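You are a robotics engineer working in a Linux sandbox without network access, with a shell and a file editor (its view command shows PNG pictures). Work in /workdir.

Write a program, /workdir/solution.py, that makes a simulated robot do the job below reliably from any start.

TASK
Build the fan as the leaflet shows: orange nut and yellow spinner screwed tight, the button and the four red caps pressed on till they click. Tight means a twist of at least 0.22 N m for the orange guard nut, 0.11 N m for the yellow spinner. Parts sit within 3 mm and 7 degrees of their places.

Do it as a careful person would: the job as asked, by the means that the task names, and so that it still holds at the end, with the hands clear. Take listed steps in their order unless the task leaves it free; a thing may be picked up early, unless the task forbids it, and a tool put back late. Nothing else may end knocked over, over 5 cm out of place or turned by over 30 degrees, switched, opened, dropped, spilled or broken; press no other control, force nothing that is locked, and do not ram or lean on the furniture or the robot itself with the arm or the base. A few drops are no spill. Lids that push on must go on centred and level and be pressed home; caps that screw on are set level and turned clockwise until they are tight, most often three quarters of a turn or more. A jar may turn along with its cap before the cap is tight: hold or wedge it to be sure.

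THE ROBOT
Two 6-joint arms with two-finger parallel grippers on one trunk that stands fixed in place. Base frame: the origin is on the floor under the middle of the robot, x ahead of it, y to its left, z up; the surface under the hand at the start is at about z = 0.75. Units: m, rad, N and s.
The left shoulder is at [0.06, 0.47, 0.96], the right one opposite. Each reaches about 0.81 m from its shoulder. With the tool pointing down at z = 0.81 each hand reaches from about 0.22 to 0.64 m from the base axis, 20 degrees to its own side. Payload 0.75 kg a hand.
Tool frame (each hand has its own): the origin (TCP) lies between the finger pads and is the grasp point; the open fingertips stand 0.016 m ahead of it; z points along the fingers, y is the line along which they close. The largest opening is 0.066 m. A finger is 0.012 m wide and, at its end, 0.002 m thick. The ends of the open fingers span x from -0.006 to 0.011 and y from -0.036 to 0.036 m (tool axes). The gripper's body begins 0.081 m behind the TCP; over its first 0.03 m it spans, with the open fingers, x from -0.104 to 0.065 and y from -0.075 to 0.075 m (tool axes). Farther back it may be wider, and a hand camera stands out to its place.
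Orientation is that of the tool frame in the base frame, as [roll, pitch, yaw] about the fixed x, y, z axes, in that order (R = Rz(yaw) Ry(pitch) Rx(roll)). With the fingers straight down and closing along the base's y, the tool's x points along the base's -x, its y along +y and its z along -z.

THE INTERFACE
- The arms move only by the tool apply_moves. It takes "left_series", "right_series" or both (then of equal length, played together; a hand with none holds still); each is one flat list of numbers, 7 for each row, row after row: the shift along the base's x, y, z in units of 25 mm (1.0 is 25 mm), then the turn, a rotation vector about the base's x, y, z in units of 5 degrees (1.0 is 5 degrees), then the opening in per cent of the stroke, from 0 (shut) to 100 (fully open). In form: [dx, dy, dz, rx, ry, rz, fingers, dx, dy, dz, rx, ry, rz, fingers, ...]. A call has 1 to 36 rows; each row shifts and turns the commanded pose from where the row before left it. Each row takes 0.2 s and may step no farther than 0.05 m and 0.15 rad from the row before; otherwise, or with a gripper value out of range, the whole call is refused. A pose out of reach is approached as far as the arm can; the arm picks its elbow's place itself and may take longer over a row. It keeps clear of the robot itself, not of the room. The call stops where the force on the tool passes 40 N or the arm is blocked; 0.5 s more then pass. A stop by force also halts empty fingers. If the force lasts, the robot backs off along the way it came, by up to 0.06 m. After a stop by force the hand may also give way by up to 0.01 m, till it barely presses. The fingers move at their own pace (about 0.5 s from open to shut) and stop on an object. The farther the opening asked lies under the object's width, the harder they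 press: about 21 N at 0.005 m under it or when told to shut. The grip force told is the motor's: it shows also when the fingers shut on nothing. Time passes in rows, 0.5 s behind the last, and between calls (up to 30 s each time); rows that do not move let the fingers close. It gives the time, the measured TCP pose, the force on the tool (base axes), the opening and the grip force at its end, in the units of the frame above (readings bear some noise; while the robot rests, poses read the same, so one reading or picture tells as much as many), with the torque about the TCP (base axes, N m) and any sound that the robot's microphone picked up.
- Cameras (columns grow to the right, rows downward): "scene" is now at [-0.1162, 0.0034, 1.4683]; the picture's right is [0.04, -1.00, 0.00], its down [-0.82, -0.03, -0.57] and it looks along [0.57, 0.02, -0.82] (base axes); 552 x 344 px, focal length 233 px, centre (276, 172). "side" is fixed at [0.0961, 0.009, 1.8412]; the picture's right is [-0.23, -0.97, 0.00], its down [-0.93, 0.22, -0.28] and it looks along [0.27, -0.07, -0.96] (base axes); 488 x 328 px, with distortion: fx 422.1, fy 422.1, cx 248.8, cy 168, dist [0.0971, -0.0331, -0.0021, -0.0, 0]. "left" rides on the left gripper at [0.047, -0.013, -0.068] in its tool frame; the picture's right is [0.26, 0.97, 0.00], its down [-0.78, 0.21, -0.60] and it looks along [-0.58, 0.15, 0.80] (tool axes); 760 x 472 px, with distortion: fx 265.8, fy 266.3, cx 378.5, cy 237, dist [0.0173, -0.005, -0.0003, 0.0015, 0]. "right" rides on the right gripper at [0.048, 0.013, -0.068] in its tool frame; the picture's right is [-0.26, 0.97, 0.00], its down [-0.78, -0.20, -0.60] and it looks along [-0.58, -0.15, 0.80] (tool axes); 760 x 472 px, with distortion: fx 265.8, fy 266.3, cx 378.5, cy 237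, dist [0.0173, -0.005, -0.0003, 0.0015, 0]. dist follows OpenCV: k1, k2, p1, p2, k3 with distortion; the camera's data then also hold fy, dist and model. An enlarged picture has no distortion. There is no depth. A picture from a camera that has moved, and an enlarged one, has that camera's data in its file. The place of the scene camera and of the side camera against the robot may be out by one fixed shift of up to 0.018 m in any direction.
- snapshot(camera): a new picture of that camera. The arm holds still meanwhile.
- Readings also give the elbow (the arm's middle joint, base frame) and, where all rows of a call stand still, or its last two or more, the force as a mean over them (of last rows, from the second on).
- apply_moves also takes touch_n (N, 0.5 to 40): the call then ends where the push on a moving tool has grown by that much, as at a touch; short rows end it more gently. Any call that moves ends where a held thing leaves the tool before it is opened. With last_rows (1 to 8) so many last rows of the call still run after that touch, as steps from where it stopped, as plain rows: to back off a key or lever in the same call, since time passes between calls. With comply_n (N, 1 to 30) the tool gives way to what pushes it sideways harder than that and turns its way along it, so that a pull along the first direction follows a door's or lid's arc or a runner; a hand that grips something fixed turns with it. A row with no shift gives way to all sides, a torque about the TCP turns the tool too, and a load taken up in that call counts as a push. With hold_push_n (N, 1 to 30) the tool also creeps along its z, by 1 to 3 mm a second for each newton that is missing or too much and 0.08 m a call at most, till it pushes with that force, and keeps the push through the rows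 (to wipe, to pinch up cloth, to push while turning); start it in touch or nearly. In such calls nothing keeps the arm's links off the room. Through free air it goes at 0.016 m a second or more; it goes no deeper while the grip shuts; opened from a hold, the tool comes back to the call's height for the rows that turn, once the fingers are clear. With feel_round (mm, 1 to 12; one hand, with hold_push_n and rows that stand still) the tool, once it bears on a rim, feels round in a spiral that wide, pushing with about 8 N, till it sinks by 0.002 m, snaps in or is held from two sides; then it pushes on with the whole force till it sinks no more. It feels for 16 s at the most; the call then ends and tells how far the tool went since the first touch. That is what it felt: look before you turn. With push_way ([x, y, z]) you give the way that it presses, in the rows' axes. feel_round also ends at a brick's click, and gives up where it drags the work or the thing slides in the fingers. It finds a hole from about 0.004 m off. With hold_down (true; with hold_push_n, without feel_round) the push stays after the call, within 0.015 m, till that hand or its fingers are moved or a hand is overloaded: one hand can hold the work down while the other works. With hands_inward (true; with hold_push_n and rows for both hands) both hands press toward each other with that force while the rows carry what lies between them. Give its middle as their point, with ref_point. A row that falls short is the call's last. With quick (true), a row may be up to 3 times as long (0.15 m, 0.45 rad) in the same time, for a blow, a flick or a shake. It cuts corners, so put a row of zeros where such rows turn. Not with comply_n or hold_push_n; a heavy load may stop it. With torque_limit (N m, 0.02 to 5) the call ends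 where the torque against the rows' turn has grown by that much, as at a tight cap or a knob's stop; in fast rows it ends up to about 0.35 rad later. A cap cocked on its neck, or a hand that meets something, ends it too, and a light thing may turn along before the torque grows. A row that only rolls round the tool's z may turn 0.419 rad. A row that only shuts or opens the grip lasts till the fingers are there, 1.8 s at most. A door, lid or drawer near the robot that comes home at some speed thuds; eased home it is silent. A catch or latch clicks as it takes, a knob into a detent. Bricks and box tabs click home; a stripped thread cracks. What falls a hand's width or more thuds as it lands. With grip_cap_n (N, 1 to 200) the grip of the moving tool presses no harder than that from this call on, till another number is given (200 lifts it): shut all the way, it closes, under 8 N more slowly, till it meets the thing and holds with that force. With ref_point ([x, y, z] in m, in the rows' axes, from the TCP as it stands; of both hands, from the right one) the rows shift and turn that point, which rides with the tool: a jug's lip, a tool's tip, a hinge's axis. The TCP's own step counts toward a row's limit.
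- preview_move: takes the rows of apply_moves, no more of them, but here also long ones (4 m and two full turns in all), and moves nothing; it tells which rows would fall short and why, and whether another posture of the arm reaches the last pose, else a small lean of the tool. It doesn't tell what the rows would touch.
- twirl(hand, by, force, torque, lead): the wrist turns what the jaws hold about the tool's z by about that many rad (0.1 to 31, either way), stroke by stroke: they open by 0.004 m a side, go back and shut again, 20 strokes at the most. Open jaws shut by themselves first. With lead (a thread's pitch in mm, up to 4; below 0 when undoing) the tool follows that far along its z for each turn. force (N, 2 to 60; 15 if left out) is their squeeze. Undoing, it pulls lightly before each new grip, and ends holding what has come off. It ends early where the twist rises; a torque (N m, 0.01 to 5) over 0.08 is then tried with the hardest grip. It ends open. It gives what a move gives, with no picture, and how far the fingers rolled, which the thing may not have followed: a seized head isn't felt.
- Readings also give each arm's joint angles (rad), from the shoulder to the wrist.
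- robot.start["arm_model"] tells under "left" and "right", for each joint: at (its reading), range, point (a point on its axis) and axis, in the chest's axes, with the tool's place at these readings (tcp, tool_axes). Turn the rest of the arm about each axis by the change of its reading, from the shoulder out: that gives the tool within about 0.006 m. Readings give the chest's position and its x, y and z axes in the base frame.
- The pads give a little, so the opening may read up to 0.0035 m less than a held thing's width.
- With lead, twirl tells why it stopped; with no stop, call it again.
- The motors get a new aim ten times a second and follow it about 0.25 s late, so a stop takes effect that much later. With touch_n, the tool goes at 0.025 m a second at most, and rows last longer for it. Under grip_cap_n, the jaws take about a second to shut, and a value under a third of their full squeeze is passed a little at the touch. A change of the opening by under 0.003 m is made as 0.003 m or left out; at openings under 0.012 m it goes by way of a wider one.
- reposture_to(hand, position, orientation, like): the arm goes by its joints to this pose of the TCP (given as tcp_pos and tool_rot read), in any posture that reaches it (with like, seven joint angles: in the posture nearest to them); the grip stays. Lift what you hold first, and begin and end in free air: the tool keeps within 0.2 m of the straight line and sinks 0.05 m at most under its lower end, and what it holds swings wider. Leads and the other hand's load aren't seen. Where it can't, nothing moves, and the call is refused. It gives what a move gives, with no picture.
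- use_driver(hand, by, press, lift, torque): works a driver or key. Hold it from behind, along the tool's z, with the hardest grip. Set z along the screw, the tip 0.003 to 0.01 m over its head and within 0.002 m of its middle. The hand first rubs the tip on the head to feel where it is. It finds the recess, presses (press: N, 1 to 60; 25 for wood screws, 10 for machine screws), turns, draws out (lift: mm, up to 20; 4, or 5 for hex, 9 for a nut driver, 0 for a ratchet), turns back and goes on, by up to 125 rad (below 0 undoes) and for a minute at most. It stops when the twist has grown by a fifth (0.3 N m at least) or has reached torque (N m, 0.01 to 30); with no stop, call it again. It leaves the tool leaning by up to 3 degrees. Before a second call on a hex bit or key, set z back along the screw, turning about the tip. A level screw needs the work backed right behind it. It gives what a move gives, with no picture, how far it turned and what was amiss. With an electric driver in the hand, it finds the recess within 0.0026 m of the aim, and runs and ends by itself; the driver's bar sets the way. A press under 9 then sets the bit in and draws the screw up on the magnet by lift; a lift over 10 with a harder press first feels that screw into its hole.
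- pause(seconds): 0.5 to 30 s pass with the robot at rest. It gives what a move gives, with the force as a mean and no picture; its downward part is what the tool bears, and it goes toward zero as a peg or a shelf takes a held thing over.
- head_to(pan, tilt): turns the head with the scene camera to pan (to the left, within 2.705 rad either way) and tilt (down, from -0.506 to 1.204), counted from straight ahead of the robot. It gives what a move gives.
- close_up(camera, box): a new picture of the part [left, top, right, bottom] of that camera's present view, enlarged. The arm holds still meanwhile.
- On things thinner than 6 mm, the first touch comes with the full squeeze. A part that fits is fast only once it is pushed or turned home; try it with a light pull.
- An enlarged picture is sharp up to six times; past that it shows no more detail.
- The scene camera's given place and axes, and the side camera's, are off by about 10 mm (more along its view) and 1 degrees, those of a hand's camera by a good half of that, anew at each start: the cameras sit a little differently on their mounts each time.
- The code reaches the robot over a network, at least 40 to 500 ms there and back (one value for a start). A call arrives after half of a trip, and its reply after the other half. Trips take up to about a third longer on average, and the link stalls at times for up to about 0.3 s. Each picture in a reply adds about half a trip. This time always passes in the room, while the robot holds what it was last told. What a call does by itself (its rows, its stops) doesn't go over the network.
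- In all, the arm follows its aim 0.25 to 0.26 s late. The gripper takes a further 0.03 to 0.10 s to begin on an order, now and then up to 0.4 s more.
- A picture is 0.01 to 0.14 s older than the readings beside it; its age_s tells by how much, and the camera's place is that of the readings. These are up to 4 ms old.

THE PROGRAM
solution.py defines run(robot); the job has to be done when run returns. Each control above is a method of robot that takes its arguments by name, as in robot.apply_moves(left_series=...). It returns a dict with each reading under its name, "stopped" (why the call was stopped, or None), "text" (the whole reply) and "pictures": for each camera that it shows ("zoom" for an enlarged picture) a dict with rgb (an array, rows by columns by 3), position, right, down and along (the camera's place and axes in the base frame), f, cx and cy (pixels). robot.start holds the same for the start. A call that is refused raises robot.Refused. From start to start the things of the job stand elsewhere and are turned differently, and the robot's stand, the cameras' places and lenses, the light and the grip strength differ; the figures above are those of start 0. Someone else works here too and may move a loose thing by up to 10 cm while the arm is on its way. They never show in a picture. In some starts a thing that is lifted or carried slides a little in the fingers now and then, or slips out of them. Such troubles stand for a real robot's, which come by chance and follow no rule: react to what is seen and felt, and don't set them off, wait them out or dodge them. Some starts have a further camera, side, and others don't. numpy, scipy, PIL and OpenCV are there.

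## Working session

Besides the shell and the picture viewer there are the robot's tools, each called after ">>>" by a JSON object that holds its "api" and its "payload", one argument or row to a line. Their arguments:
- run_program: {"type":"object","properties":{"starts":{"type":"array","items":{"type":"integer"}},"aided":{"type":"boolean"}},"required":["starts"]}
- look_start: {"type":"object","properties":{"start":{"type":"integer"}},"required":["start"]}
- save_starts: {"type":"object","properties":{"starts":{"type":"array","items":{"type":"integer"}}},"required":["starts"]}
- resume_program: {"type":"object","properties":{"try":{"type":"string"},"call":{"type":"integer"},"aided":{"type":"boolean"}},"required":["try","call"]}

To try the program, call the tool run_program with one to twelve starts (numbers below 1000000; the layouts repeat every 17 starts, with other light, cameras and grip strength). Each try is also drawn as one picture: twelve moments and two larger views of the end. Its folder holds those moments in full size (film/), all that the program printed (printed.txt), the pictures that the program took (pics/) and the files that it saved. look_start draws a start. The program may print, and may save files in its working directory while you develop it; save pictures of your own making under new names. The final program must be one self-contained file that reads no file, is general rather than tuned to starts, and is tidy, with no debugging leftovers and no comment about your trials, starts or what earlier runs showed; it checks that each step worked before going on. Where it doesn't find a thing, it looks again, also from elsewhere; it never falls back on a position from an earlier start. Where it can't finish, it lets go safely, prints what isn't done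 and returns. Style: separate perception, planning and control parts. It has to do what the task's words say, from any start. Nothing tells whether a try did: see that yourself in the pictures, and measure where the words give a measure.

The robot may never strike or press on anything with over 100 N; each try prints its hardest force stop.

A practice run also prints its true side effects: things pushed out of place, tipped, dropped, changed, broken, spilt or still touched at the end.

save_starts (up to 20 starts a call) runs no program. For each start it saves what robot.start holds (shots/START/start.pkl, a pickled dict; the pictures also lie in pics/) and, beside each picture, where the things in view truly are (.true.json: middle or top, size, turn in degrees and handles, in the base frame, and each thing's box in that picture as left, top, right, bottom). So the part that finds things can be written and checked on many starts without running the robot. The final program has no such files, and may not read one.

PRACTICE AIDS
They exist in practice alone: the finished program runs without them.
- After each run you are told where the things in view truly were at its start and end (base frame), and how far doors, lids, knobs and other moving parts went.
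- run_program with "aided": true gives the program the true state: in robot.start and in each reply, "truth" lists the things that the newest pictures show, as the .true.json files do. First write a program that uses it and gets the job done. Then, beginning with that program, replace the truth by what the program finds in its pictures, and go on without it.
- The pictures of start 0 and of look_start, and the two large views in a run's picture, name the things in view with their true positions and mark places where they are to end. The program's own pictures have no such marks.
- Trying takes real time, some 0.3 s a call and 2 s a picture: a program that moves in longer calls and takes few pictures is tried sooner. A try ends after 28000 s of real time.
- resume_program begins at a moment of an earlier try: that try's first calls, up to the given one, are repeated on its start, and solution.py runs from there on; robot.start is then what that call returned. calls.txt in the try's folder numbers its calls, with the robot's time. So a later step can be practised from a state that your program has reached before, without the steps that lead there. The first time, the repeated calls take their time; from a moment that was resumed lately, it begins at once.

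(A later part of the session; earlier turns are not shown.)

>>> {"api": "run_program", "payload": {
  "starts": [83,84,85,86,87,88,89,90,91,92,93,94],
  "aided": true
}}

```text
start 83: the program ran to its end; ended at 606 s after 261 calls; force stops 0; side effects: none; picture: runs/073_start83/film.png
truly, at the start (base frame, m): fan foot with motor middle [0.456, 0.061, 0.835], turned -90.0 degrees; rear guard middle [0.5, 0.405, 0.785], turned 176.0 degrees; blue propeller middle [0.37, 0.215, 0.771], turned -90.0 degrees; front guard middle [0.53, -0.258, 0.785], turned 14.0 degrees; black push button middle [0.295, -0.254, 0.766], turned 145.0 degrees; orange guard nut middle [0.569, -0.093, 0.764], turned -20.0 degrees; yellow spinner middle [0.359, -0.057, 0.768], turned 53.0 degrees; red guard cap middle [0.292, 0.078, 0.766], turned 100.0 degrees; red guard cap middle [0.336, -0.349, 0.759], turned -91.0 degrees; red guard cap middle [0.377, -0.197, 0.766], turned 92.0 degrees; red guard cap middle [0.376, -0.281, 0.766], turned -18.0 degrees; fan parts board middle [0.445, 0.06, 0.754], turned -90.0 degrees; clothes peg jaw middle [0.5, -0.629, 0.86], turned to -0.0 degrees (shut 0.0, open 18.0); clothes peg middle [0.511, -0.629, 0.86], turned -89.0 degrees; clothes peg jaw middle [0.538, -0.629, 0.86], turned to -0.0 degrees (shut 0.0, open 18.0); clothes peg middle [0.549, -0.629, 0.86], turned -92.0 degrees
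truly, at the end (base frame, m): fan foot with motor middle [0.456, 0.062, 0.835], turned -90.0 degrees; rear guard middle [0.5, 0.405, 0.785], turned 176.0 degrees; blue propeller middle [0.37, 0.215, 0.771], turned -90.0 degrees; front guard middle [0.53, -0.258, 0.785], turned 14.0 degrees; black push button middle [0.391, 0.07, 0.792], turned 31.0 degrees; orange guard nut middle [0.569, -0.093, 0.764], turned -20.0 degrees; yellow spinner middle [0.359, -0.057, 0.768], turned 53.0 degrees; red guard cap middle [0.292, 0.078, 0.766], turned 100.0 degrees; red guard cap middle [0.336, -0.349, 0.759], turned -91.0 degrees; red guard cap middle [0.377, -0.197, 0.766], turned 92.0 degrees; red guard cap middle [0.376, -0.281, 0.766], turned -18.0 degrees; clothes peg jaw middle [0.5, -0.629, 0.86], turned to -0.0 degrees (shut 0.0, open 18.0); clothes peg middle [0.511, -0.629, 0.86], turned -89.0 degrees; clothes peg jaw middle [0.538, -0.629, 0.86], turned to -0.0 degrees (shut 0.0, open 18.0); fan parts board middle [0.445, 0.06, 0.754], turned -90.0 degrees; clothes peg middle [0.549, -0.629, 0.86], turned -92.0 degrees
truly, parts that move: clothes peg jaw turns from 0 (shut) to 18 (open) degrees: -0 at the start, -0 to -0 on the way, -0 at the end; clothes peg jaw turns from 0 (shut) to 18 (open) degrees: -0 at the start, -0 to -0 on the way, -0 at the end; clothes peg jaw turns from 0 (shut) to 18 (open) degrees: -0 at the start, -0 to -0 on the way, -0 at the end; clothes peg jaw turns from 0 (shut) to 18 (open) degrees: -0 at the start, -0 to -0 on the way, -0 at the end; tumble dryer water tank slides from 0 (shut) to 200 (open) mm: 0 at the start, 0 to 0 on the way, 0 at the end; clothes peg jaw turns from 0 (shut) to 18 (open) degrees: -0 at the start, -0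 to -0 on the way, -0 at the end; clothes peg jaw turns from 0 (shut) to 18 (open) degrees: -0 at the start, -0 to -0 on the way, -0 at the end; clothes peg jaw turns from 0 (shut) to 18 (open) degrees: -0 at the start, -0 to -0 on the way, -0 at the end
112 Setback: the button is not on its seat.
138 Setback: the button is not where it was.
158 Setback: the button is not where it was.
178 Setback: the button is not where it was.
195 Setback: the button is not where it was.
215 Setback: the button is not where it was.
235 Setback: the button is not where it was.
261 Setback: the button is not where it was.
halted
calls 261 cpu 142 wall 994

start 84: the program ran to its end; ended at 1677 s after 960 calls; force stops 0; side effects: none; picture: runs/073_start84/film.png
truly, at the start (base frame, m): fan foot with motor middle [0.455, 0.011, 0.835], turned -90.0 degrees; rear guard middle [0.5, 0.31, 0.785], turned -90.0 degrees; blue propeller middle [0.37, 0.165, 0.771], turned -90.0 degrees; front guard middle [0.539, -0.327, 0.785], turned -7.0 degrees; black push button middle [0.328, -0.014, 0.766], turned 75.0 degrees; orange guard nut middle [0.607, -0.137, 0.763], turned 80.0 degrees; yellow spinner middle [0.35, -0.153, 0.768], turned 159.0 degrees; red guard cap middle [0.313, 0.028, 0.766], turned 91.0 degrees; red guard cap middle [0.387, -0.425, 0.759], turned 113.0 degrees; red guard cap middle [0.376, -0.272, 0.766], turned -94.0 degrees; red guard cap middle [0.306, -0.22, 0.766], turned -36.0 degrees; fan parts board middle [0.445, 0.01, 0.754], turned -90.0 degrees
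truly, at the end (base frame, m): fan foot with motor middle [0.334, -0.025, 0.834], turned -101.0 degrees; rear guard middle [0.362, -0.032, 0.879], turned -101.0 degrees; blue propeller middle [0.362, -0.032, 0.888], turned -69.0 degrees; front guard middle [0.362, -0.031, 0.922], turned 79.0 degrees; black push button middle [0.265, -0.014, 0.786], turned 79.0 degrees; orange guard nut middle [0.362, -0.032, 0.862], turned -145.0 degrees; yellow spinner middle [0.362, -0.032, 0.913], turned 176.0 degrees; red guard cap middle [0.444, 0.024, 0.909], turned -92.0 degrees; red guard cap middle [0.417, -0.114, 0.908], turned 55.0 degrees; red guard cap middle [0.28, -0.087, 0.906], turned -85.0 degrees; red guard cap middle [0.306, 0.05, 0.906], turned 44.0 degrees; clothes peg jaw middle [0.5, -0.679, 0.86], turned to -0.0 degrees (shut 0.0, open 18.0); clothes peg middle [0.511, -0.679, 0.86], turned -89.0 degrees; clothes peg jaw middle [0.539, -0.679, 0.86], turned to -0.0 degrees (shut 0.0, open 18.0); clothes peg middle [0.549, -0.679, 0.86], turned -92.0 degrees; clothes peg middle [0.499, -0.768, 0.86], turned -85.0 degrees
truly, parts that move: clothes peg jaw turns from 0 (shut) to 18 (open) degrees: -0 at the start, -0 to -0 on the way, -0 at the end; clothes peg jaw turns from 0 (shut) to 18 (open) degrees: -0 at the start, -0 to -0 on the way, -0 at the end; clothes peg jaw turns from 0 (shut) to 18 (open) degrees: -0 at the start, -0 to -0 on the way, -0 at the end; tumble dryer water tank slides from 0 (shut) to 200 (open) mm: 0 at the start, 0 to 0 on the way, 0 at the end
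733 Setback: the cap cannot be brought to its seat as it lies in the hand.
777 Setback: the cap cannot be brought to its seat as it lies in the hand.
818 Setback: the cap cannot be brought to its seat as it lies in the hand.
864 Setback: the cap cannot be brought to its seat as it lies in the hand.
960 The fan is built.
calls 960 cpu 164 wall 1905

start 85: the program ran to its end; ended at 1428 s after 808 calls; force stops 0; side effects: none; picture: runs/073_start85/film.png
truly, at the start (base frame, m): fan foot with motor middle [0.523, -0.029, 0.835], turned -69.0 degrees; rear guard middle [0.5, 0.31, 0.785], turned -90.0 degrees; blue propeller middle [0.37, 0.165, 0.771], turned -90.0 degrees; front guard middle [0.471, -0.379, 0.785], turned -17.0 degrees; black push button middle [0.455, -0.199, 0.766], turned 150.0 degrees; orange guard nut middle [0.57, -0.19, 0.764], turned 85.0 degrees; yellow spinner middle [0.291, -0.167, 0.768], turned 87.0 degrees; red guard cap middle [0.275, -0.148, 0.758], turned 86.0 degrees; red guard cap middle [0.311, -0.371, 0.766], turned 111.0 degrees; red guard cap middle [0.39, -0.234, 0.766], turned 35.0 degrees; red guard cap middle [0.314, -0.29, 0.766], turned 68.0 degrees; fan parts board middle [0.445, 0.01, 0.754], turned -90.0 degrees; desk fan leaflet middle [0.766, 0.008, 0.883], turned -95.0 degrees
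truly, at the end (base frame, m): fan foot with motor middle [0.344, -0.069, 0.834], turned -93.0 degrees; rear guard middle [0.373, -0.071, 0.879], turned -94.0 degrees; blue propeller middle [0.372, -0.072, 0.888], turned -32.0 degrees; front guard middle [0.372, -0.072, 0.922], turned -3.0 degrees; black push button middle [0.275, -0.067, 0.786], turned -93.0 degrees; orange guard nut middle [0.373, -0.072, 0.862], turned 9.0 degrees; yellow spinner middle [0.372, -0.072, 0.913], turned -102.0 degrees; red guard cap middle [0.307, 0.003, 0.906], turned 149.0 degrees; red guard cap middle [0.438, -0.145, 0.908], turned -130.0 degrees; red guard cap middle [0.446, -0.006, 0.908], turned -40.0 degrees; red guard cap middle [0.298, -0.137, 0.906], turned 101.0 degrees; clothes peg jaw middle [0.5, -0.679, 0.86], turned to -0.0 degrees (shut 0.0, open 18.0); clothes peg middle [0.511, -0.679, 0.86], turned -89.0 degrees; clothes peg jaw middle [0.539, -0.679, 0.86], turned to -0.0 degrees (shut 0.0, open 18.0); clothes peg middle [0.549, -0.679, 0.86], turned -92.0 degrees; clothes peg jaw middle [0.488, -0.769, 0.86], turned to -0.0 degrees (shut 0.0, open 18.0)
truly, parts that move: clothes peg jaw turns from 0 (shut) to 18 (open) degrees: -0 at the start, -0 to -0 on the way, -0 at the end; clothes peg jaw turns from 0 (shut) to 18 (open) degrees: -0 at the start, -0 to -0 on the way, -0 at the end; clothes peg jaw turns from 0 (shut) to 18 (open) degrees: -0 at the start, -0 to -0 on the way, -0 at the end; clothes peg jaw turns from 0 (shut) to 18 (open) degrees: -0 at the start, -0 to -0 on the way, -0 at the end; clothes peg jaw turns from 0 (shut) to 18 (open) degrees: -0 at the start, -0 to -0 on the way, -0 at the end; tumble dryer water tank slides from 0 (shut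) to 200 (open) mm: 0 at the start, 0 to 0 on the way, 0 at the end
121 Setback: the fingers shut to 0 mm on the cap.
808 The fan is built.
calls 808 cpu 211 wall 1866

start 86: the program ran to its end; ended at 1514 s after 886 calls; force stops 0; side effects: none; picture: runs/073_start86/film.png
truly, at the start (base frame, m): fan foot with motor middle [0.571, 0.133, 0.835], turned 93.0 degrees; rear guard middle [0.55, 0.46, 0.785], turned -90.0 degrees; blue propeller middle [0.42, 0.315, 0.771], turned -90.0 degrees; front guard middle [0.55, -0.14, 0.785], turned -90.0 degrees; black push button middle [0.343, 0.2, 0.766], turned 128.0 degrees; orange guard nut middle [0.585, 0.018, 0.764], turned 38.0 degrees; yellow spinner middle [0.343, -0.16, 0.768], turned -38.0 degrees; red guard cap middle [0.319, -0.048, 0.758], turned 94.0 degrees; red guard cap middle [0.474, -0.284, 0.759], turned 68.0 degrees; red guard cap middle [0.378, -0.098, 0.766], turned -32.0 degrees; red guard cap middle [0.418, -0.171, 0.766], turned -108.0 degrees; fan parts board middle [0.495, 0.16, 0.754], turned -90.0 degrees
truly, at the end (base frame, m): fan foot with motor middle [0.464, 0.12, 0.835], turned 111.0 degrees; rear guard middle [0.436, 0.111, 0.88], turned -159.0 degrees; blue propeller middle [0.437, 0.111, 0.888], turned -126.0 degrees; front guard middle [0.435, 0.11, 0.922], turned -159.0 degrees; black push button middle [0.53, 0.147, 0.788], turned 134.0 degrees; orange guard nut middle [0.436, 0.111, 0.862], turned -32.0 degrees; yellow spinner middle [0.436, 0.111, 0.913], turned -15.0 degrees; red guard cap middle [0.526, 0.07, 0.908], turned 171.0 degrees; red guard cap middle [0.396, 0.02, 0.908], turned 28.0 degrees; red guard cap middle [0.476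, 0.201, 0.908], turned -110.0 degrees; red guard cap middle [0.345, 0.151, 0.908], turned -155.0 degrees; clothes peg jaw middle [0.55, -0.529, 0.86], turned to -0.0 degrees (shut 0.0, open 18.0); clothes peg middle [0.561, -0.529, 0.86], turned -89.0 degrees; clothes peg middle [0.549, -0.618, 0.86], turned -85.0 degrees; clothes peg jaw middle [0.588, -0.529, 0.86], turned to -0.0 degrees (shut 0.0, open 18.0); clothes peg middle [0.599, -0.529, 0.86], turned -92.0 degrees
truly, parts that move: clothes peg jaw turns from 0 (shut) to 18 (open) degrees: -0 at the start, -0 to -0 on the way, -0 at the end; clothes peg jaw turns from 0 (shut) to 18 (open) degrees: -0 at the start, -0 to -0 on the way, -0 at the end; tumble dryer water tank slides from 0 (shut) to 200 (open) mm: 0 at the start, 0 to 0 on the way, 0 at the end; clothes peg jaw turns from 0 (shut) to 18 (open) degrees: -0 at the start, -0 to -0 on the way, -0 at the end; clothes peg jaw turns from 0 (shut) to 18 (open) degrees: -0 at the start, -0 to -0 on the way, -0 at the end; clothes peg jaw turns from 0 (shut) to 18 (open) degrees: -0 at the start, -0 to -0 on the way, -0 at the end
90 Setback: the nut is not where it was.
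886 The fan is built.
calls 886 cpu 253 wall 1952

start 87: the program ran to its end; ended at 1125 s after 783 calls; force stops 0; side effects: none; picture: runs/073_start87/film.png
truly, at the start (base frame, m): fan foot with motor middle [0.506, 0.161, 0.835], turned -90.0 degrees; rear guard middle [0.55, 0.46, 0.785], turned -90.0 degrees; blue propeller middle [0.42, 0.315, 0.771], turned -90.0 degrees; front guard middle [0.573, -0.183, 0.785], turned 72.0 degrees; black push button middle [0.328, -0.122, 0.762], turned -11.0 degrees; orange guard nut middle [0.554, -0.015, 0.764], turned 88.0 degrees; yellow spinner middle [0.451, -0.019, 0.768], turned 38.0 degrees; red guard cap middle [0.368, 0.051, 0.766], turned 97.0 degrees; red guard cap middle [0.354, -0.255, 0.759], turned -13.0 degrees; red guard cap middle [0.422, -0.144, 0.766], turned 178.0 degrees; red guard cap middle [0.428, -0.237, 0.766], turned -65.0 degrees; fan parts board middle [0.495, 0.16, 0.754], turned -90.0 degrees
truly, at the end (base frame, m): fan foot with motor middle [0.438, 0.152, 0.835], turned 155.0 degrees; rear guard middle [0.424, 0.126, 0.88], turned 154.0 degrees; blue propeller middle [0.423, 0.126, 0.888], turned -110.0 degrees; front guard middle [0.424, 0.126, 0.922], turned 154.0 degrees; black push button middle [0.467, 0.216, 0.788], turned -10.0 degrees; orange guard nut middle [0.424, 0.126, 0.862], turned -147.0 degrees; yellow spinner middle [0.424, 0.126, 0.913], turned -5.0 degrees; red guard cap middle [0.331, 0.093, 0.908], turned 179.0 degrees; red guard cap middle [0.391, 0.219, 0.908], turned 49.0 degrees; red guard cap middle [0.517, 0.159, 0.908], turned 162.0 degrees; red guard cap middle [0.457, 0.032, 0.908], turned 179.0 degrees;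 clothes peg jaw middle [0.55, -0.529, 0.86], turned to -0.0 degrees (shut 0.0, open 18.0); clothes peg middle [0.561, -0.529, 0.86], turned -89.0 degrees; clothes peg middle [0.549, -0.618, 0.86], turned -85.0 degrees; clothes peg jaw middle [0.588, -0.529, 0.86], turned to -0.0 degrees (shut 0.0, open 18.0); clothes peg middle [0.599, -0.529, 0.86], turned -92.0 degrees
truly, parts that move: clothes peg jaw turns from 0 (shut) to 18 (open) degrees: -0 at the start, -0 to -0 on the way, -0 at the end; tumble dryer water tank slides from 0 (shut) to 200 (open) mm: 0 at the start, 0 to 0 on the way, 0 at the end; clothes peg jaw turns from 0 (shut) to 18 (open) degrees: -0 at the start, -0 to -0 on the way, -0 at the end; clothes peg jaw turns from 0 (shut) to 18 (open) degrees: -0 at the start, -0 to -0 on the way, -0 at the end; clothes peg jaw turns from 0 (shut) to 18 (open) degrees: -0 at the start, -0 to -0 on the way, -0 at the end; clothes peg jaw turns from 0 (shut) to 18 (open) degrees: -0 at the start, -0 to -0 on the way, -0 at the end
384 Setback: the propeller is not where it was.
783 The fan is built.
calls 783 cpu 252 wall 1848

start 88: the program ran to its end; ended at 1075 s after 734 calls; force stops 0; side effects: none; picture: runs/073_start88/film.png
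truly, at the start (base frame, m): fan foot with motor middle [0.504, 0.065, 0.835], turned -90.0 degrees; rear guard middle [0.548, 0.363, 0.785], turned -90.0 degrees; blue propeller middle [0.418, 0.218, 0.771], turned -90.0 degrees; front guard middle [0.572, -0.278, 0.785], turned 94.0 degrees; black push button middle [0.355, 0.096, 0.766], turned -53.0 degrees; orange guard nut middle [0.626, -0.086, 0.764], turned -125.0 degrees; yellow spinner middle [0.375, -0.058, 0.768], turned -64.0 degrees; red guard cap middle [0.329, -0.35, 0.759], turned -158.0 degrees; red guard cap middle [0.355, -0.191, 0.766], turned -153.0 degrees; red guard cap middle [0.441, -0.319, 0.766], turned 178.0 degrees; red guard cap middle [0.398, -0.313, 0.766], turned 8.0 degrees; fan parts board middle [0.494, 0.063, 0.754], turned -90.0 degrees
truly, at the end (base frame, m): fan foot with motor middle [0.379, -0.036, 0.835], turned -119.0 degrees; rear guard middle [0.404, -0.052, 0.879], turned 151.0 degrees; blue propeller middle [0.404, -0.051, 0.888], turned 53.0 degrees; front guard middle [0.404, -0.051, 0.922], turned 61.0 degrees; black push button middle [0.317, -0.003, 0.786], turned -138.0 degrees; orange guard nut middle [0.404, -0.051, 0.862], turned -100.0 degrees; yellow spinner middle [0.403, -0.051, 0.913], turned 27.0 degrees; red guard cap middle [0.499, -0.025, 0.908], turned 26.0 degrees; red guard cap middle [0.376, 0.044, 0.906], turned -124.0 degrees; red guard cap middle [0.308, -0.078, 0.906], turned -178.0 degrees; red guard cap middle [0.43, -0.147, 0.908], turned 79.0 degrees; clothes peg jaw middle [0.55, -0.629, 0.86], turned to -0.0 degrees (shut 0.0, open 18.0); clothes peg middle [0.561, -0.629, 0.86], turned -89.0 degrees; clothes peg jaw middle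 [0.588, -0.629, 0.86], turned to -0.0 degrees (shut 0.0, open 18.0); clothes peg middle [0.599, -0.629, 0.86], turned -92.0 degrees; clothes peg jaw middle [0.582, -0.715, 0.86], turned to -0.0 degrees (shut 0.0, open 18.0)
truly, parts that move: clothes peg jaw turns from 0 (shut) to 18 (open) degrees: -0 at the start, -0 to -0 on the way, -0 at the end; clothes peg jaw turns from 0 (shut) to 18 (open) degrees: -0 at the start, -0 to -0 on the way, -0 at the end; clothes peg jaw turns from 0 (shut) to 18 (open) degrees: -0 at the start, -0 to -0 on the way, -0 at the end; tumble dryer water tank slides from 0 (shut) to 200 (open) mm: 0 at the start, 0 to 0 on the way, 0 at the end; clothes peg jaw turns from 0 (shut) to 18 (open) degrees: -0 at the start, -0 to -0 on the way, -0 at the end; clothes peg jaw turns from 0 (shut) to 18 (open) degrees: -0 at the start, -0 to -0 on the way, -0 at the end; clothes peg jaw turns from 0 (shut) to 18 (open) degrees: -0 at the start, -0 to -0 on the way, -0 at the end
379 Setback: the left arm stopped: stopped in row 5 (left hand): the held thing left the tool; the commanded pose is now the measured one.
734 The fan is built.
calls 734 cpu 207 wall 1745

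start 89: the program ran to its end; ended at 1353 s after 810 calls; force stops 0; side effects: none; picture: runs/073_start89/film.png
truly, at the start (base frame, m): fan foot with motor middle [0.537, 0.087, 0.835], turned 96.0 degrees; rear guard middle [0.496, 0.5, 0.785], turned -175.0 degrees; blue propeller middle [0.37, 0.265, 0.771], turned -90.0 degrees; front guard middle [0.51, -0.21, 0.785], turned 144.0 degrees; black push button middle [0.282, -0.082, 0.763], turned 0.0 degrees; orange guard nut middle [0.543, -0.03, 0.764], turned -18.0 degrees; yellow spinner middle [0.306, 0.034, 0.768], turned 176.0 degrees; red guard cap middle [0.359, 0.158, 0.766], turned -150.0 degrees; red guard cap middle [0.306, -0.304, 0.758], turned -12.0 degrees; red guard cap middle [0.324, -0.145, 0.766], turned -147.0 degrees; red guard cap middle [0.35, -0.323, 0.759], turned -161.0 degrees; fan parts board middle [0.445, 0.11, 0.754], turned -90.0 degrees
truly, at the end (base frame, m): fan foot with motor middle [0.385, 0.05, 0.835], turned 33.0 degrees; rear guard middle [0.37, 0.075, 0.88], turned 123.0 degrees; blue propeller middle [0.37, 0.075, 0.888], turned -149.0 degrees; front guard middle [0.37, 0.075, 0.922], turned -147.0 degrees; black push button middle [0.424, -0.009, 0.788], turned -133.0 degrees; orange guard nut middle [0.37, 0.075, 0.862], turned -41.0 degrees; yellow spinner middle [0.37, 0.075, 0.913], turned 167.0 degrees; red guard cap middle [0.467, 0.054, 0.908], turned 23.0 degrees; red guard cap middle [0.35, -0.022, 0.908], turned -42.0 degrees; red guard cap middle [0.391, 0.172, 0.908], turned 172.0 degrees; red guard cap middle [0.274, 0.095, 0.908], turned 30.0 degrees; clothes peg jaw middle [0.5, -0.579, 0.86], turned to -0.0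 degrees (shut 0.0, open 18.0); clothes peg middle [0.511, -0.579, 0.86], turned -89.0 degrees; clothes peg jaw middle [0.538, -0.579, 0.86], turned to -0.0 degrees (shut 0.0, open 18.0); clothes peg middle [0.499, -0.668, 0.86], turned -85.0 degrees; clothes peg middle [0.549, -0.579, 0.86], turned -92.0 degrees
truly, parts that move: clothes peg jaw turns from 0 (shut) to 18 (open) degrees: -0 at the start, -0 to -0 on the way, -0 at the end; clothes peg jaw turns from 0 (shut) to 18 (open) degrees: -0 at the start, -0 to -0 on the way, -0 at the end; clothes peg jaw turns from 0 (shut) to 18 (open) degrees: -0 at the start, -0 to -0 on the way, -0 at the end; clothes peg jaw turns from 0 (shut) to 18 (open) degrees: -0 at the start, -0 to -0 on the way, -0 at the end; tumble dryer water tank slides from 0 (shut) to 200 (open) mm: 0 at the start, 0 to 0 on the way, 0 at the end; clothes peg jaw turns from 0 (shut) to 18 (open) degrees: -0 at the start, -0 to -0 on the way, -0 at the end; clothes peg jaw turns from 0 (shut) to 18 (open) degrees: -0 at the start, -0 to -0 on the way, -0 at the end
810 The fan is built.
calls 810 cpu 227 wall 1952

start 90: the program ran to its end; ended at 443 s after 275 calls; force stops 0; side effects: none; picture: runs/073_start90/film.png
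truly, at the start (base frame, m): fan foot with motor middle [0.53, 0.046, 0.835], turned -88.0 degrees; rear guard middle [0.6, 0.36, 0.785], turned -90.0 degrees; blue propeller middle [0.47, 0.215, 0.771], turned -90.0 degrees; front guard middle [0.6, -0.24, 0.785], turned -90.0 degrees; black push button middle [0.412, -0.086, 0.766], turned 163.0 degrees; orange guard nut middle [0.67, -0.108, 0.764], turned 105.0 degrees; yellow spinner middle [0.572, -0.115, 0.768], turned -73.0 degrees; red guard cap middle [0.396, -0.299, 0.766], turned 127.0 degrees; red guard cap middle [0.439, -0.306, 0.766], turned 59.0 degrees; red guard cap middle [0.486, -0.261, 0.766], turned -147.0 degrees; red guard cap middle [0.474, -0.204, 0.766], turned 80.0 degrees; fan parts board middle [0.545, 0.06, 0.754], turned -90.0 degrees
truly, at the end (base frame, m): fan foot with motor middle [0.53, 0.045, 0.835], turned -88.0 degrees; rear guard middle [0.6, 0.36, 0.785], turned -90.0 degrees; blue propeller middle [0.47, 0.215, 0.771], turned -90.0 degrees; front guard middle [0.613, -0.395, 0.783], turned -60.0 degrees; black push button middle [0.46, 0.041, 0.788], turned -129.0 degrees; orange guard nut middle [0.648, -0.213, 0.764], turned 59.0 degrees; yellow spinner middle [0.426, 0.105, 0.768], turned -28.0 degrees; red guard cap middle [0.396, -0.299, 0.766], turned 127.0 degrees; red guard cap middle [0.439, -0.306, 0.766], turned 59.0 degrees; red guard cap middle [0.486, -0.261, 0.766], turned -147.0 degrees; red guard cap middle [0.43, -0.255, 0.766], turned 80.0 degrees; fan parts board middle [0.545, 0.06, 0.754], turned -90.0 degrees; desk fan leaflet middle [0.871, 0.011, 0.883], turned -78.0 degrees; clothes peg middle [0.611, -0.629, 0.86], turned -89.0 degrees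; clothes peg jaw middle [0.639, -0.629, 0.86], turned to -0.0 degrees (shut 0.0, open 18.0); clothes peg middle [0.649, -0.629, 0.86], turned -92.0 degrees
truly, parts that move: clothes peg jaw turns from 0 (shut) to 18 (open) degrees: -0 at the start, -0 to -0 on the way, -0 at the end; clothes peg jaw turns from 0 (shut) to 18 (open) degrees: -0 at the start, -0 to -0 on the way, -0 at the end; clothes peg jaw turns from 0 (shut) to 18 (open) degrees: -0 at the start, -0 to -0 on the way, -0 at the end; clothes peg jaw turns from 0 (shut) to 18 (open) degrees: -0 at the start, -0 to -0 on the way, -0 at the end; tumble dryer water tank slides from 0 (shut) to 200 (open) mm: 0 at the start, 0 to 0 on the way, 0 at the end
226 Setback: the fan is not where it was.
233 Setback: the fan is not where it was.
240 Setback: the fan is not where it was.
247 Setback: the fan is not where it was.
254 Setback: the fan is not where it was.
261 Setback: the fan is not where it was.
268 Setback: the fan is not where it was.
275 Setback: the fan is not where it was.
halted
calls 275 cpu 120 wall 881

start 91: the program ran to its end; ended at 1225 s after 727 calls; force stops 0; side effects: none; picture: runs/073_start91/film.png
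truly, at the start (base frame, m): fan foot with motor middle [0.456, -0.039, 0.835], turned -90.0 degrees; rear guard middle [0.544, 0.177, 0.785], turned 1.0 degrees; blue propeller middle [0.37, 0.115, 0.771], turned -90.0 degrees; front guard middle [0.473, -0.449, 0.785], turned -76.0 degrees; black push button middle [0.296, -0.074, 0.766], turned 90.0 degrees; orange guard nut middle [0.515, -0.185, 0.764], turned -90.0 degrees; yellow spinner middle [0.3, -0.12, 0.768], turned 160.0 degrees; red guard cap middle [0.302, -0.23, 0.766], turned -114.0 degrees; red guard cap middle [0.424, -0.306, 0.766], turned -49.0 degrees; red guard cap middle [0.306, -0.434, 0.766], turned 41.0 degrees; red guard cap middle [0.315, -0.476, 0.759], turned -70.0 degrees; fan parts board middle [0.445, -0.04, 0.754], turned -90.0 degrees
truly, at the end (base frame, m): fan foot with motor middle [0.339, -0.05, 0.835], turned -115.0 degrees; rear guard middle [0.364, -0.064, 0.879], turned -115.0 degrees; blue propeller middle [0.364, -0.064, 0.888], turned 30.0 degrees; front guard middle [0.364, -0.064, 0.922], turned -25.0 degrees; black push button middle [0.275, -0.022, 0.786], turned 124.0 degrees; orange guard nut middle [0.364, -0.064, 0.862], turned 23.0 degrees; yellow spinner middle [0.364, -0.064, 0.913], turned -129.0 degrees; red guard cap middle [0.33, 0.029, 0.906], turned -157.0 degrees; red guard cap middle [0.27, -0.098, 0.906], turned -58.0 degrees; red guard cap middle [0.397, -0.158, 0.908], turned 145.0 degrees; red guard cap middle [0.457, -0.031, 0.908], turned 129.0 degrees; clothes peg jaw middle [0.5, -0.729, 0.86], turned to -0.0 degrees (shut 0.0, open 18.0); clothes peg middle [0.511, -0.729, 0.86], turned -89.0 degrees; clothes peg jaw middle [0.538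, -0.729, 0.86], turned to -0.0 degrees (shut 0.0, open 18.0); clothes peg middle [0.549, -0.729, 0.86], turned -92.0 degrees; clothes peg jaw middle [0.583, -0.73, 0.86], turned to -0.0 degrees (shut 0.0, open 18.0)
truly, parts that move: clothes peg jaw turns from 0 (shut) to 18 (open) degrees: -0 at the start, -0 to -0 on the way, -0 at the end; clothes peg jaw turns from 0 (shut) to 18 (open) degrees: -0 at the start, -0 to -0 on the way, -0 at the end; clothes peg jaw turns from 0 (shut) to 18 (open) degrees: -0 at the start, -0 to -0 on the way, -0 at the end; tumble dryer water tank slides from 0 (shut) to 200 (open) mm: 0 at the start, 0 to 0 on the way, 0 at the end
217 Setback: the right arm stopped: stopped in row 3 (right hand): the held thing left the tool; the commanded pose is now the measured one.
363 Setback: the left arm stopped: stopped in row 1 (left hand): the held thing left the tool; the commanded pose is now the measured one.
727 The fan is built.
calls 727 cpu 128 wall 1496

start 92: the program ran to its end; ended at 1286 s after 818 calls; force stops 0; side effects: none; picture: runs/073_start92/film.png
truly, at the start (base frame, m): fan foot with motor middle [0.486, 0.095, 0.835], turned 82.0 degrees; rear guard middle [0.55, 0.41, 0.785], turned -90.0 degrees; blue propeller middle [0.42, 0.265, 0.771], turned -90.0 degrees; front guard middle [0.621, -0.241, 0.784], turned -127.0 degrees; black push button middle [0.466, -0.029, 0.766], turned -123.0 degrees; orange guard nut middle [0.586, -0.041, 0.764], turned -114.0 degrees; yellow spinner middle [0.378, -0.093, 0.768], turned 105.0 degrees; red guard cap middle [0.346, -0.211, 0.766], turned -108.0 degrees; red guard cap middle [0.376, -0.31, 0.758], turned -5.0 degrees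; red guard cap middle [0.47, -0.122, 0.766], turned -161.0 degrees; red guard cap middle [0.437, -0.265, 0.766], turned 79.0 degrees; fan parts board middle [0.495, 0.11, 0.754], turned -90.0 degrees
truly, at the end (base frame, m): fan foot with motor middle [0.427, 0.07, 0.835], turned 17.0 degrees; rear guard middle [0.42, 0.098, 0.88], turned -164.0 degrees; blue propeller middle [0.419, 0.099, 0.888], turned -132.0 degrees; front guard middle [0.42, 0.099, 0.922], turned -164.0 degrees; black push button middle [0.449, 0.003, 0.788], turned -163.0 degrees; orange guard nut middle [0.42, 0.099, 0.862], turned -134.0 degrees; yellow spinner middle [0.42, 0.099, 0.913], turned -18.0 degrees; red guard cap middle [0.333, 0.146, 0.908], turned -135.0 degrees; red guard cap middle [0.507, 0.051, 0.908], turned -169.0 degrees; red guard cap middle [0.467, 0.185, 0.908], turned 106.0 degrees; red guard cap middle [0.373, 0.012, 0.908], turned 46.0 degrees; clothes peg jaw middle [0.55, -0.579, 0.86], turned to -0.0 degrees (shut 0.0, open 18.0); clothes peg middle [0.561, -0.579, 0.86], turned -89.0 degrees; clothes peg jaw middle [0.588, -0.579, 0.86], turned to -0.0 degrees (shut 0.0, open 18.0); clothes peg middle [0.599, -0.579, 0.86], turned -92.0 degrees; clothes peg jaw middle [0.582, -0.665, 0.86], turned to -0.0 degrees (shut 0.0, open 18.0)
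truly, parts that move: clothes peg jaw turns from 0 (shut) to 18 (open) degrees: -0 at the start, -0 to -0 on the way, -0 at the end; clothes peg jaw turns from 0 (shut) to 18 (open) degrees: -0 at the start, -0 to -0 on the way, -0 at the end; clothes peg jaw turns from 0 (shut) to 18 (open) degrees: -0 at the start, -0 to -0 on the way, -0 at the end; tumble dryer water tank slides from 0 (shut) to 200 (open) mm: 0 at the start, 0 to 0 on the way, 0 at the end; clothes peg jaw turns from 0 (shut) to 18 (open) degrees: -0 at the start, -0 to -0 on the way, -0 at the end; clothes peg jaw turns from 0 (shut) to 18 (open) degrees: -0 at the start, -0 to -0 on the way, -0 at the end; clothes peg jaw turns from 0 (shut) to 18 (open) degrees: -0 at the start, -0 to -0 on the way, -0 at the end
818 The fan is built.
calls 818 cpu 419 wall 2123

start 93: the program ran to its end; ended at 1649 s after 1008 calls; force stops 0; side effects: none; picture: runs/073_start93/film.png
truly, at the start (base frame, m): fan foot with motor middle [0.555, 0.012, 0.835], turned -90.0 degrees; rear guard middle [0.599, 0.362, 0.785], turned 86.0 degrees; blue propeller middle [0.47, 0.165, 0.771], turned -90.0 degrees; front guard middle [0.636, -0.345, 0.785], turned 18.0 degrees; black push button middle [0.497, -0.133, 0.766], turned 62.0 degrees; orange guard nut middle [0.615, -0.135, 0.764], turned -90.0 degrees; yellow spinner middle [0.431, -0.159, 0.768], turned 33.0 degrees; red guard cap middle [0.563, -0.173, 0.766], turned 161.0 degrees; red guard cap middle [0.409, -0.264, 0.766], turned -122.0 degrees; red guard cap middle [0.401, -0.23, 0.766], turned -170.0 degrees; red guard cap middle [0.464, -0.384, 0.766], turned 78.0 degrees; fan parts board middle [0.545,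 0.01, 0.754], turned -90.0 degrees
truly, at the end (base frame, m): fan foot with motor middle [0.43, -0.067, 0.835], turned -125.0 degrees; rear guard middle [0.453, -0.084, 0.879], turned 55.0 degrees; blue propeller middle [0.453, -0.085, 0.888], turned -17.0 degrees; front guard middle [0.453, -0.084, 0.922], turned 55.0 degrees; black push button middle [0.372, -0.029, 0.786], turned -14.0 degrees; orange guard nut middle [0.453, -0.085, 0.862], turned 127.0 degrees; yellow spinner middle [0.453, -0.085, 0.913], turned -15.0 degrees; red guard cap middle [0.469, -0.182, 0.908], turned 143.0 degrees; red guard cap middle [0.55, -0.067, 0.908], turned 100.0 degrees; red guard cap middle [0.436, 0.013, 0.906], turned -160.0 degrees; red guard cap middle [0.355, -0.101, 0.906], turned 73.0 degrees; clothes peg middle [0.611, -0.679, 0.86], turned -89.0 degrees; clothes peg jaw middle [0.639, -0.679, 0.86], turned to -0.0 degrees (shut 0.0, open 18.0)
truly, parts that move: clothes peg jaw turns from 0 (shut) to 18 (open) degrees: -0 at the start, -0 to -0 on the way, -0 at the end; clothes peg jaw turns from 0 (shut) to 18 (open) degrees: -0 at the start, -0 to -0 on the way, -0 at the end; clothes peg jaw turns from 0 (shut) to 18 (open) degrees: -0 at the start, -0 to -0 on the way, -0 at the end; clothes peg jaw turns from 0 (shut) to 18 (open) degrees: -0 at the start, -0 to -0 on the way, -0 at the end; clothes peg jaw turns from 0 (shut) to 18 (open) degrees: -0 at the start, -0 to -0 on the way, -0 at the end; tumble dryer water tank slides from 0 (shut) to 200 (open) mm: 0 at the start, 0 to 0 on the way, 0 at the end; clothes peg jaw turns from 0 (shut) to 18 (open) degrees: -0 at the start, -0 to -0 on the way, -0 at the end
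107 Setback: the button is not on its seat.
206 Setback: the fingers shut to 0 mm on the button.
1008 The fan is built.
calls 1008 cpu 195 wall 1877

start 94: the program ran to its end; ended at 1205 s after 668 calls; force stops 0; side effects: none; picture: runs/073_start94/film.png
truly, at the start (base frame, m): fan foot with motor middle [0.456, -0.039, 0.835], turned -90.0 degrees; rear guard middle [0.5, 0.26, 0.785], turned -90.0 degrees; blue propeller middle [0.37, 0.115, 0.771], turned -90.0 degrees; front guard middle [0.564, -0.386, 0.785], turned 29.0 degrees; black push button middle [0.292, -0.006, 0.766], turned -169.0 degrees; orange guard nut middle [0.586, -0.182, 0.764], turned 124.0 degrees; yellow spinner middle [0.294, -0.114, 0.768], turned -51.0 degrees; red guard cap middle [0.295, -0.411, 0.766], turned 100.0 degrees; red guard cap middle [0.38, -0.399, 0.766], turned 116.0 degrees; red guard cap middle [0.395, -0.482, 0.759], turned -45.0 degrees; red guard cap middle [0.339, -0.426, 0.766], turned -139.0 degrees; fan parts board middle [0.445, -0.04, 0.754], turned -90.0 degrees; clothes peg jaw middle [0.5, -0.729, 0.86], turned to -0.0 degrees (shut 0.0, open 18.0); clothes peg middle [0.511, -0.729, 0.86], turned -89.0 degrees; clothes peg jaw middle [0.538, -0.729, 0.86], turned to -0.0 degrees (shut 0.0, open 18.0); clothes peg middle [0.549, -0.729, 0.86], turned -92.0 degrees
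truly, at the end (base frame, m): fan foot with motor middle [0.349, -0.069, 0.835], turned -108.0 degrees; rear guard middle [0.376, -0.08, 0.88], turned -18.0 degrees; blue propeller middle [0.376, -0.079, 0.888], turned 29.0 degrees; front guard middle [0.376, -0.08, 0.922], turned 72.0 degrees; black push button middle [0.281, -0.049, 0.788], turned -129.0 degrees; orange guard nut middle [0.376, -0.079, 0.862], turned 80.0 degrees; yellow spinner middle [0.376, -0.079, 0.913], turned -41.0 degrees; red guard cap middle [0.33, 0.008, 0.908], turned 20.0 degrees; red guard cap middle [0.288, -0.125, 0.908], turned 133.0 degrees; red guard cap middle [0.421, -0.168, 0.908], turned 74.0 degrees; red guard cap middle [0.464, -0.034, 0.908], turned 50.0 degrees; clothes peg jaw middle [0.5, -0.729, 0.86], turned to -0.0 degrees (shut 0.0, open 18.0); clothes peg middle [0.511, -0.729, 0.86], turned -89.0 degrees; clothes peg jaw middle [0.538, -0.729, 0.86], turned to -0.0 degrees (shut 0.0, open 18.0); clothes peg middle [0.549, -0.729, 0.86], turned -92.0 degrees; clothes peg jaw middle [0.583, -0.73, 0.86], turned to -0.0 degrees (shut 0.0, open 18.0)
truly, parts that move: clothes peg jaw turns from 0 (shut) to 18 (open) degrees: -0 at the start, -0 to -0 on the way, -0 at the end; clothes peg jaw turns from 0 (shut) to 18 (open) degrees: -0 at the start, -0 to -0 on the way, -0 at the end; clothes peg jaw turns from 0 (shut) to 18 (open) degrees: -0 at the start, -0 to -0 on the way, -0 at the end; clothes peg jaw turns from 0 (shut) to 18 (open) degrees: -0 at the start, -0 to -0 on the way, -0 at the end; clothes peg jaw turns from 0 (shut) to 18 (open) degrees: -0 at the start, -0 to -0 on the way, -0 at the end; tumble dryer water tank slides from 0 (shut) to 200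 (open) mm: 0 at the start, 0 to 0 on the way, 0 at the end
668 The fan is built.
calls 668 cpu 129 wall 1471
```

```bash
cd /workdir; ls; ls runs | tail -15; wc -l src/*
```

```text
dev
pics
runs
shots
solution.py
src
start0
tmp
072_start80
072_start81
072_start82
073_start83
073_start84
073_start85
073_start86
073_start87
073_start88
073_start89
073_start90
073_start91
073_start92
073_start93
073_start94
   138 src/a_geometry.py
    73 src/b_mesh.py
   129 src/c_shapes.py
   116 src/d_kin.py
   124 src/d_world.py
   237 src/e_vision.py
   169 src/f_search.py
   249 src/f_track.py
    64 src/f_unseated.py
   131 src/g_calibration.py
   134 src/h_room.py
   317 src/i_holds.py
   193 src/j_station.py
   226 src/k_arm.py
   193 src/l_crew.py
   362 src/m_skills.py
   145 src/n_job.py
  3000 total
```

```bash
cd /workdir; cat src/n_job.py
```

```text
# ======================================================================================
# Control: the job
# ======================================================================================

MOST_ACTIONS = 70
MOST_SETBACKS = 16
MOST_TUGS = 3


class Job(Hands):
    """Works through the leaflet, and picks up again after setbacks."""

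    def __init__(self, robot):
        super().__init__(robot)
        self.station = None         # where the fan is to be built
        self.surveyed = False

    @property
    def undone(self):
        return [self.pending] * bool(self.pending) + (self.world.steps_left if self.world else STEPS)

    def next_transfer(self):
        world, kind = self.world, self.world.steps_left[0].kind
        if not any(part.kind is kind for part in world.loose):
            raise Setback(f"the {kind.name} is nowhere to be seen")
        if self.station is not None and (stands_at(world, self.station) or not world.on_fan(REAR)):
            plan = plan_next(self.chains, world, self.station)
            if plan.part:
                return plan
        self.station = plan_station(self.chains, world) if self.tugs < MOST_TUGS else world.foot.place
        plan = plan_next(self.chains, world, self.station)
        if not plan.part:
            raise Setback(f"no way is found to fit the {kind.name}")
        return plan

    def secure(self, step):
        """Looks at a part on its seat, and screws or presses it home if it is not there yet."""
        height = self.height_on_seat(step)
        if height is None:
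            self.pending = None
            raise Setback(f"the {step.kind.name} is not on its seat")
        if self.fastened > (height > 2.5 * MM):
            self.pending = None
        elif step.twist:
            self.screw_on(step)
        else:
            self.push_on(step)

    def take_stock(self):
        """Finds everything afresh. A part may have dropped onto its seat or onto something, or been jolted off it."""
        world, shots = self.world, self.survey()
        step, self.mislaid, self.surveyed = self.mislaid, None, True
        if step and step.kind in missing_kinds(world):
            world.fit(Part(step.kind, lifted(world.seat(step), step.rest)), step)
            return self.expect(step)
        if missing_kinds(world):
            self.seek_strays(shots)
        for step in list(world.fitted)[-1:]:
            if not step.rest and not self.pending:
                self.expect(step)

    def act(self):
        """Does the next thing that is due."""
        if self.load:
            return self.put_back()
        if not self.surveyed:
            self.take_stock()
        if self.pending:
            return self.secure(self.pending)
        for part in self.world.loose:
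            if part.kind in SMALL and tilt_of(part.place) > 6 * DEG and not part.inspected:
                return self.inspect(part)
        plan = self.next_transfer()
        if plan.part in self.world.fan:
            self.drag(plan)
        elif self.take(plan):
            if plan.step:
                self.bring_home(plan.step)
            else:
                self.set_down(plan.spot, plan.hold)

    def put_back(self):
        """Leaves the part in the hand on the board, or on whatever is under it if there is no way to the board."""
        load = self.load
        self.surveyed = False
        plan = plan_unloading(load.arm.chain, self.world, load.plan)
        try:
            if plan.part:
                self.set_down(plan.spot, plan.hold)
        finally:
            if self.load:
                load.arm.push(2, MOST_ROWS * ROW_TIME)
                self.let_go(load.arm, FULL_OPENING)

    def recover(self):
        """Frees the hands from whatever they were at."""
        self.surveyed = False
        if self.load and not self.load.arm.holds(self.load.kind):
            self.mislaid, self.load = self.load.plan.step, None
        obstacles = Obstacles(self.world)
        for arm in self.arms.values():
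            with contextlib.suppress(Setback):
                if self.load and arm is self.load.arm:
                    arm.ease()
                    self.lift_clear()
                elif obstacles.room(arm.chain, arm.tool, arm.opening) < 10 * MM:
                    self.let_go(arm, min(FULL_OPENING, arm.opening + 8 * MM))

    def work(self):
        setbacks = 0
        for _ in range(MOST_ACTIONS):
            if not self.undone or setbacks > MOST_SETBACKS:
                break
            try:
                self.act()
            except (Setback, ValueError) as setback:    # the latter comes of a fit or a plan that has no solution
                print(f"Setback: {setback}.")
                setbacks += 1
                self.recover()

    def finish(self):
        """Leaves nothing in the hands and takes them clear of the work."""
        with contextlib.suppress(Setback):
            if self.load:
                self.put_back()
        self.recover()
        for arm in self.arms.values():
            with contextlib.suppress(Setback):
                self.park(arm)


def run(robot):
    job = Job(robot)
    try:
        job.begin()
        job.work()
    except Setback as setback:
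        print(f"Stopped: {setback}.")
    if job.world:
        job.finish()
    if job.undone:
        print("Not done: " + ", ".join(step.kind.name for step in job.undone) + ".")
    else:
        print("The fan is built.")
```

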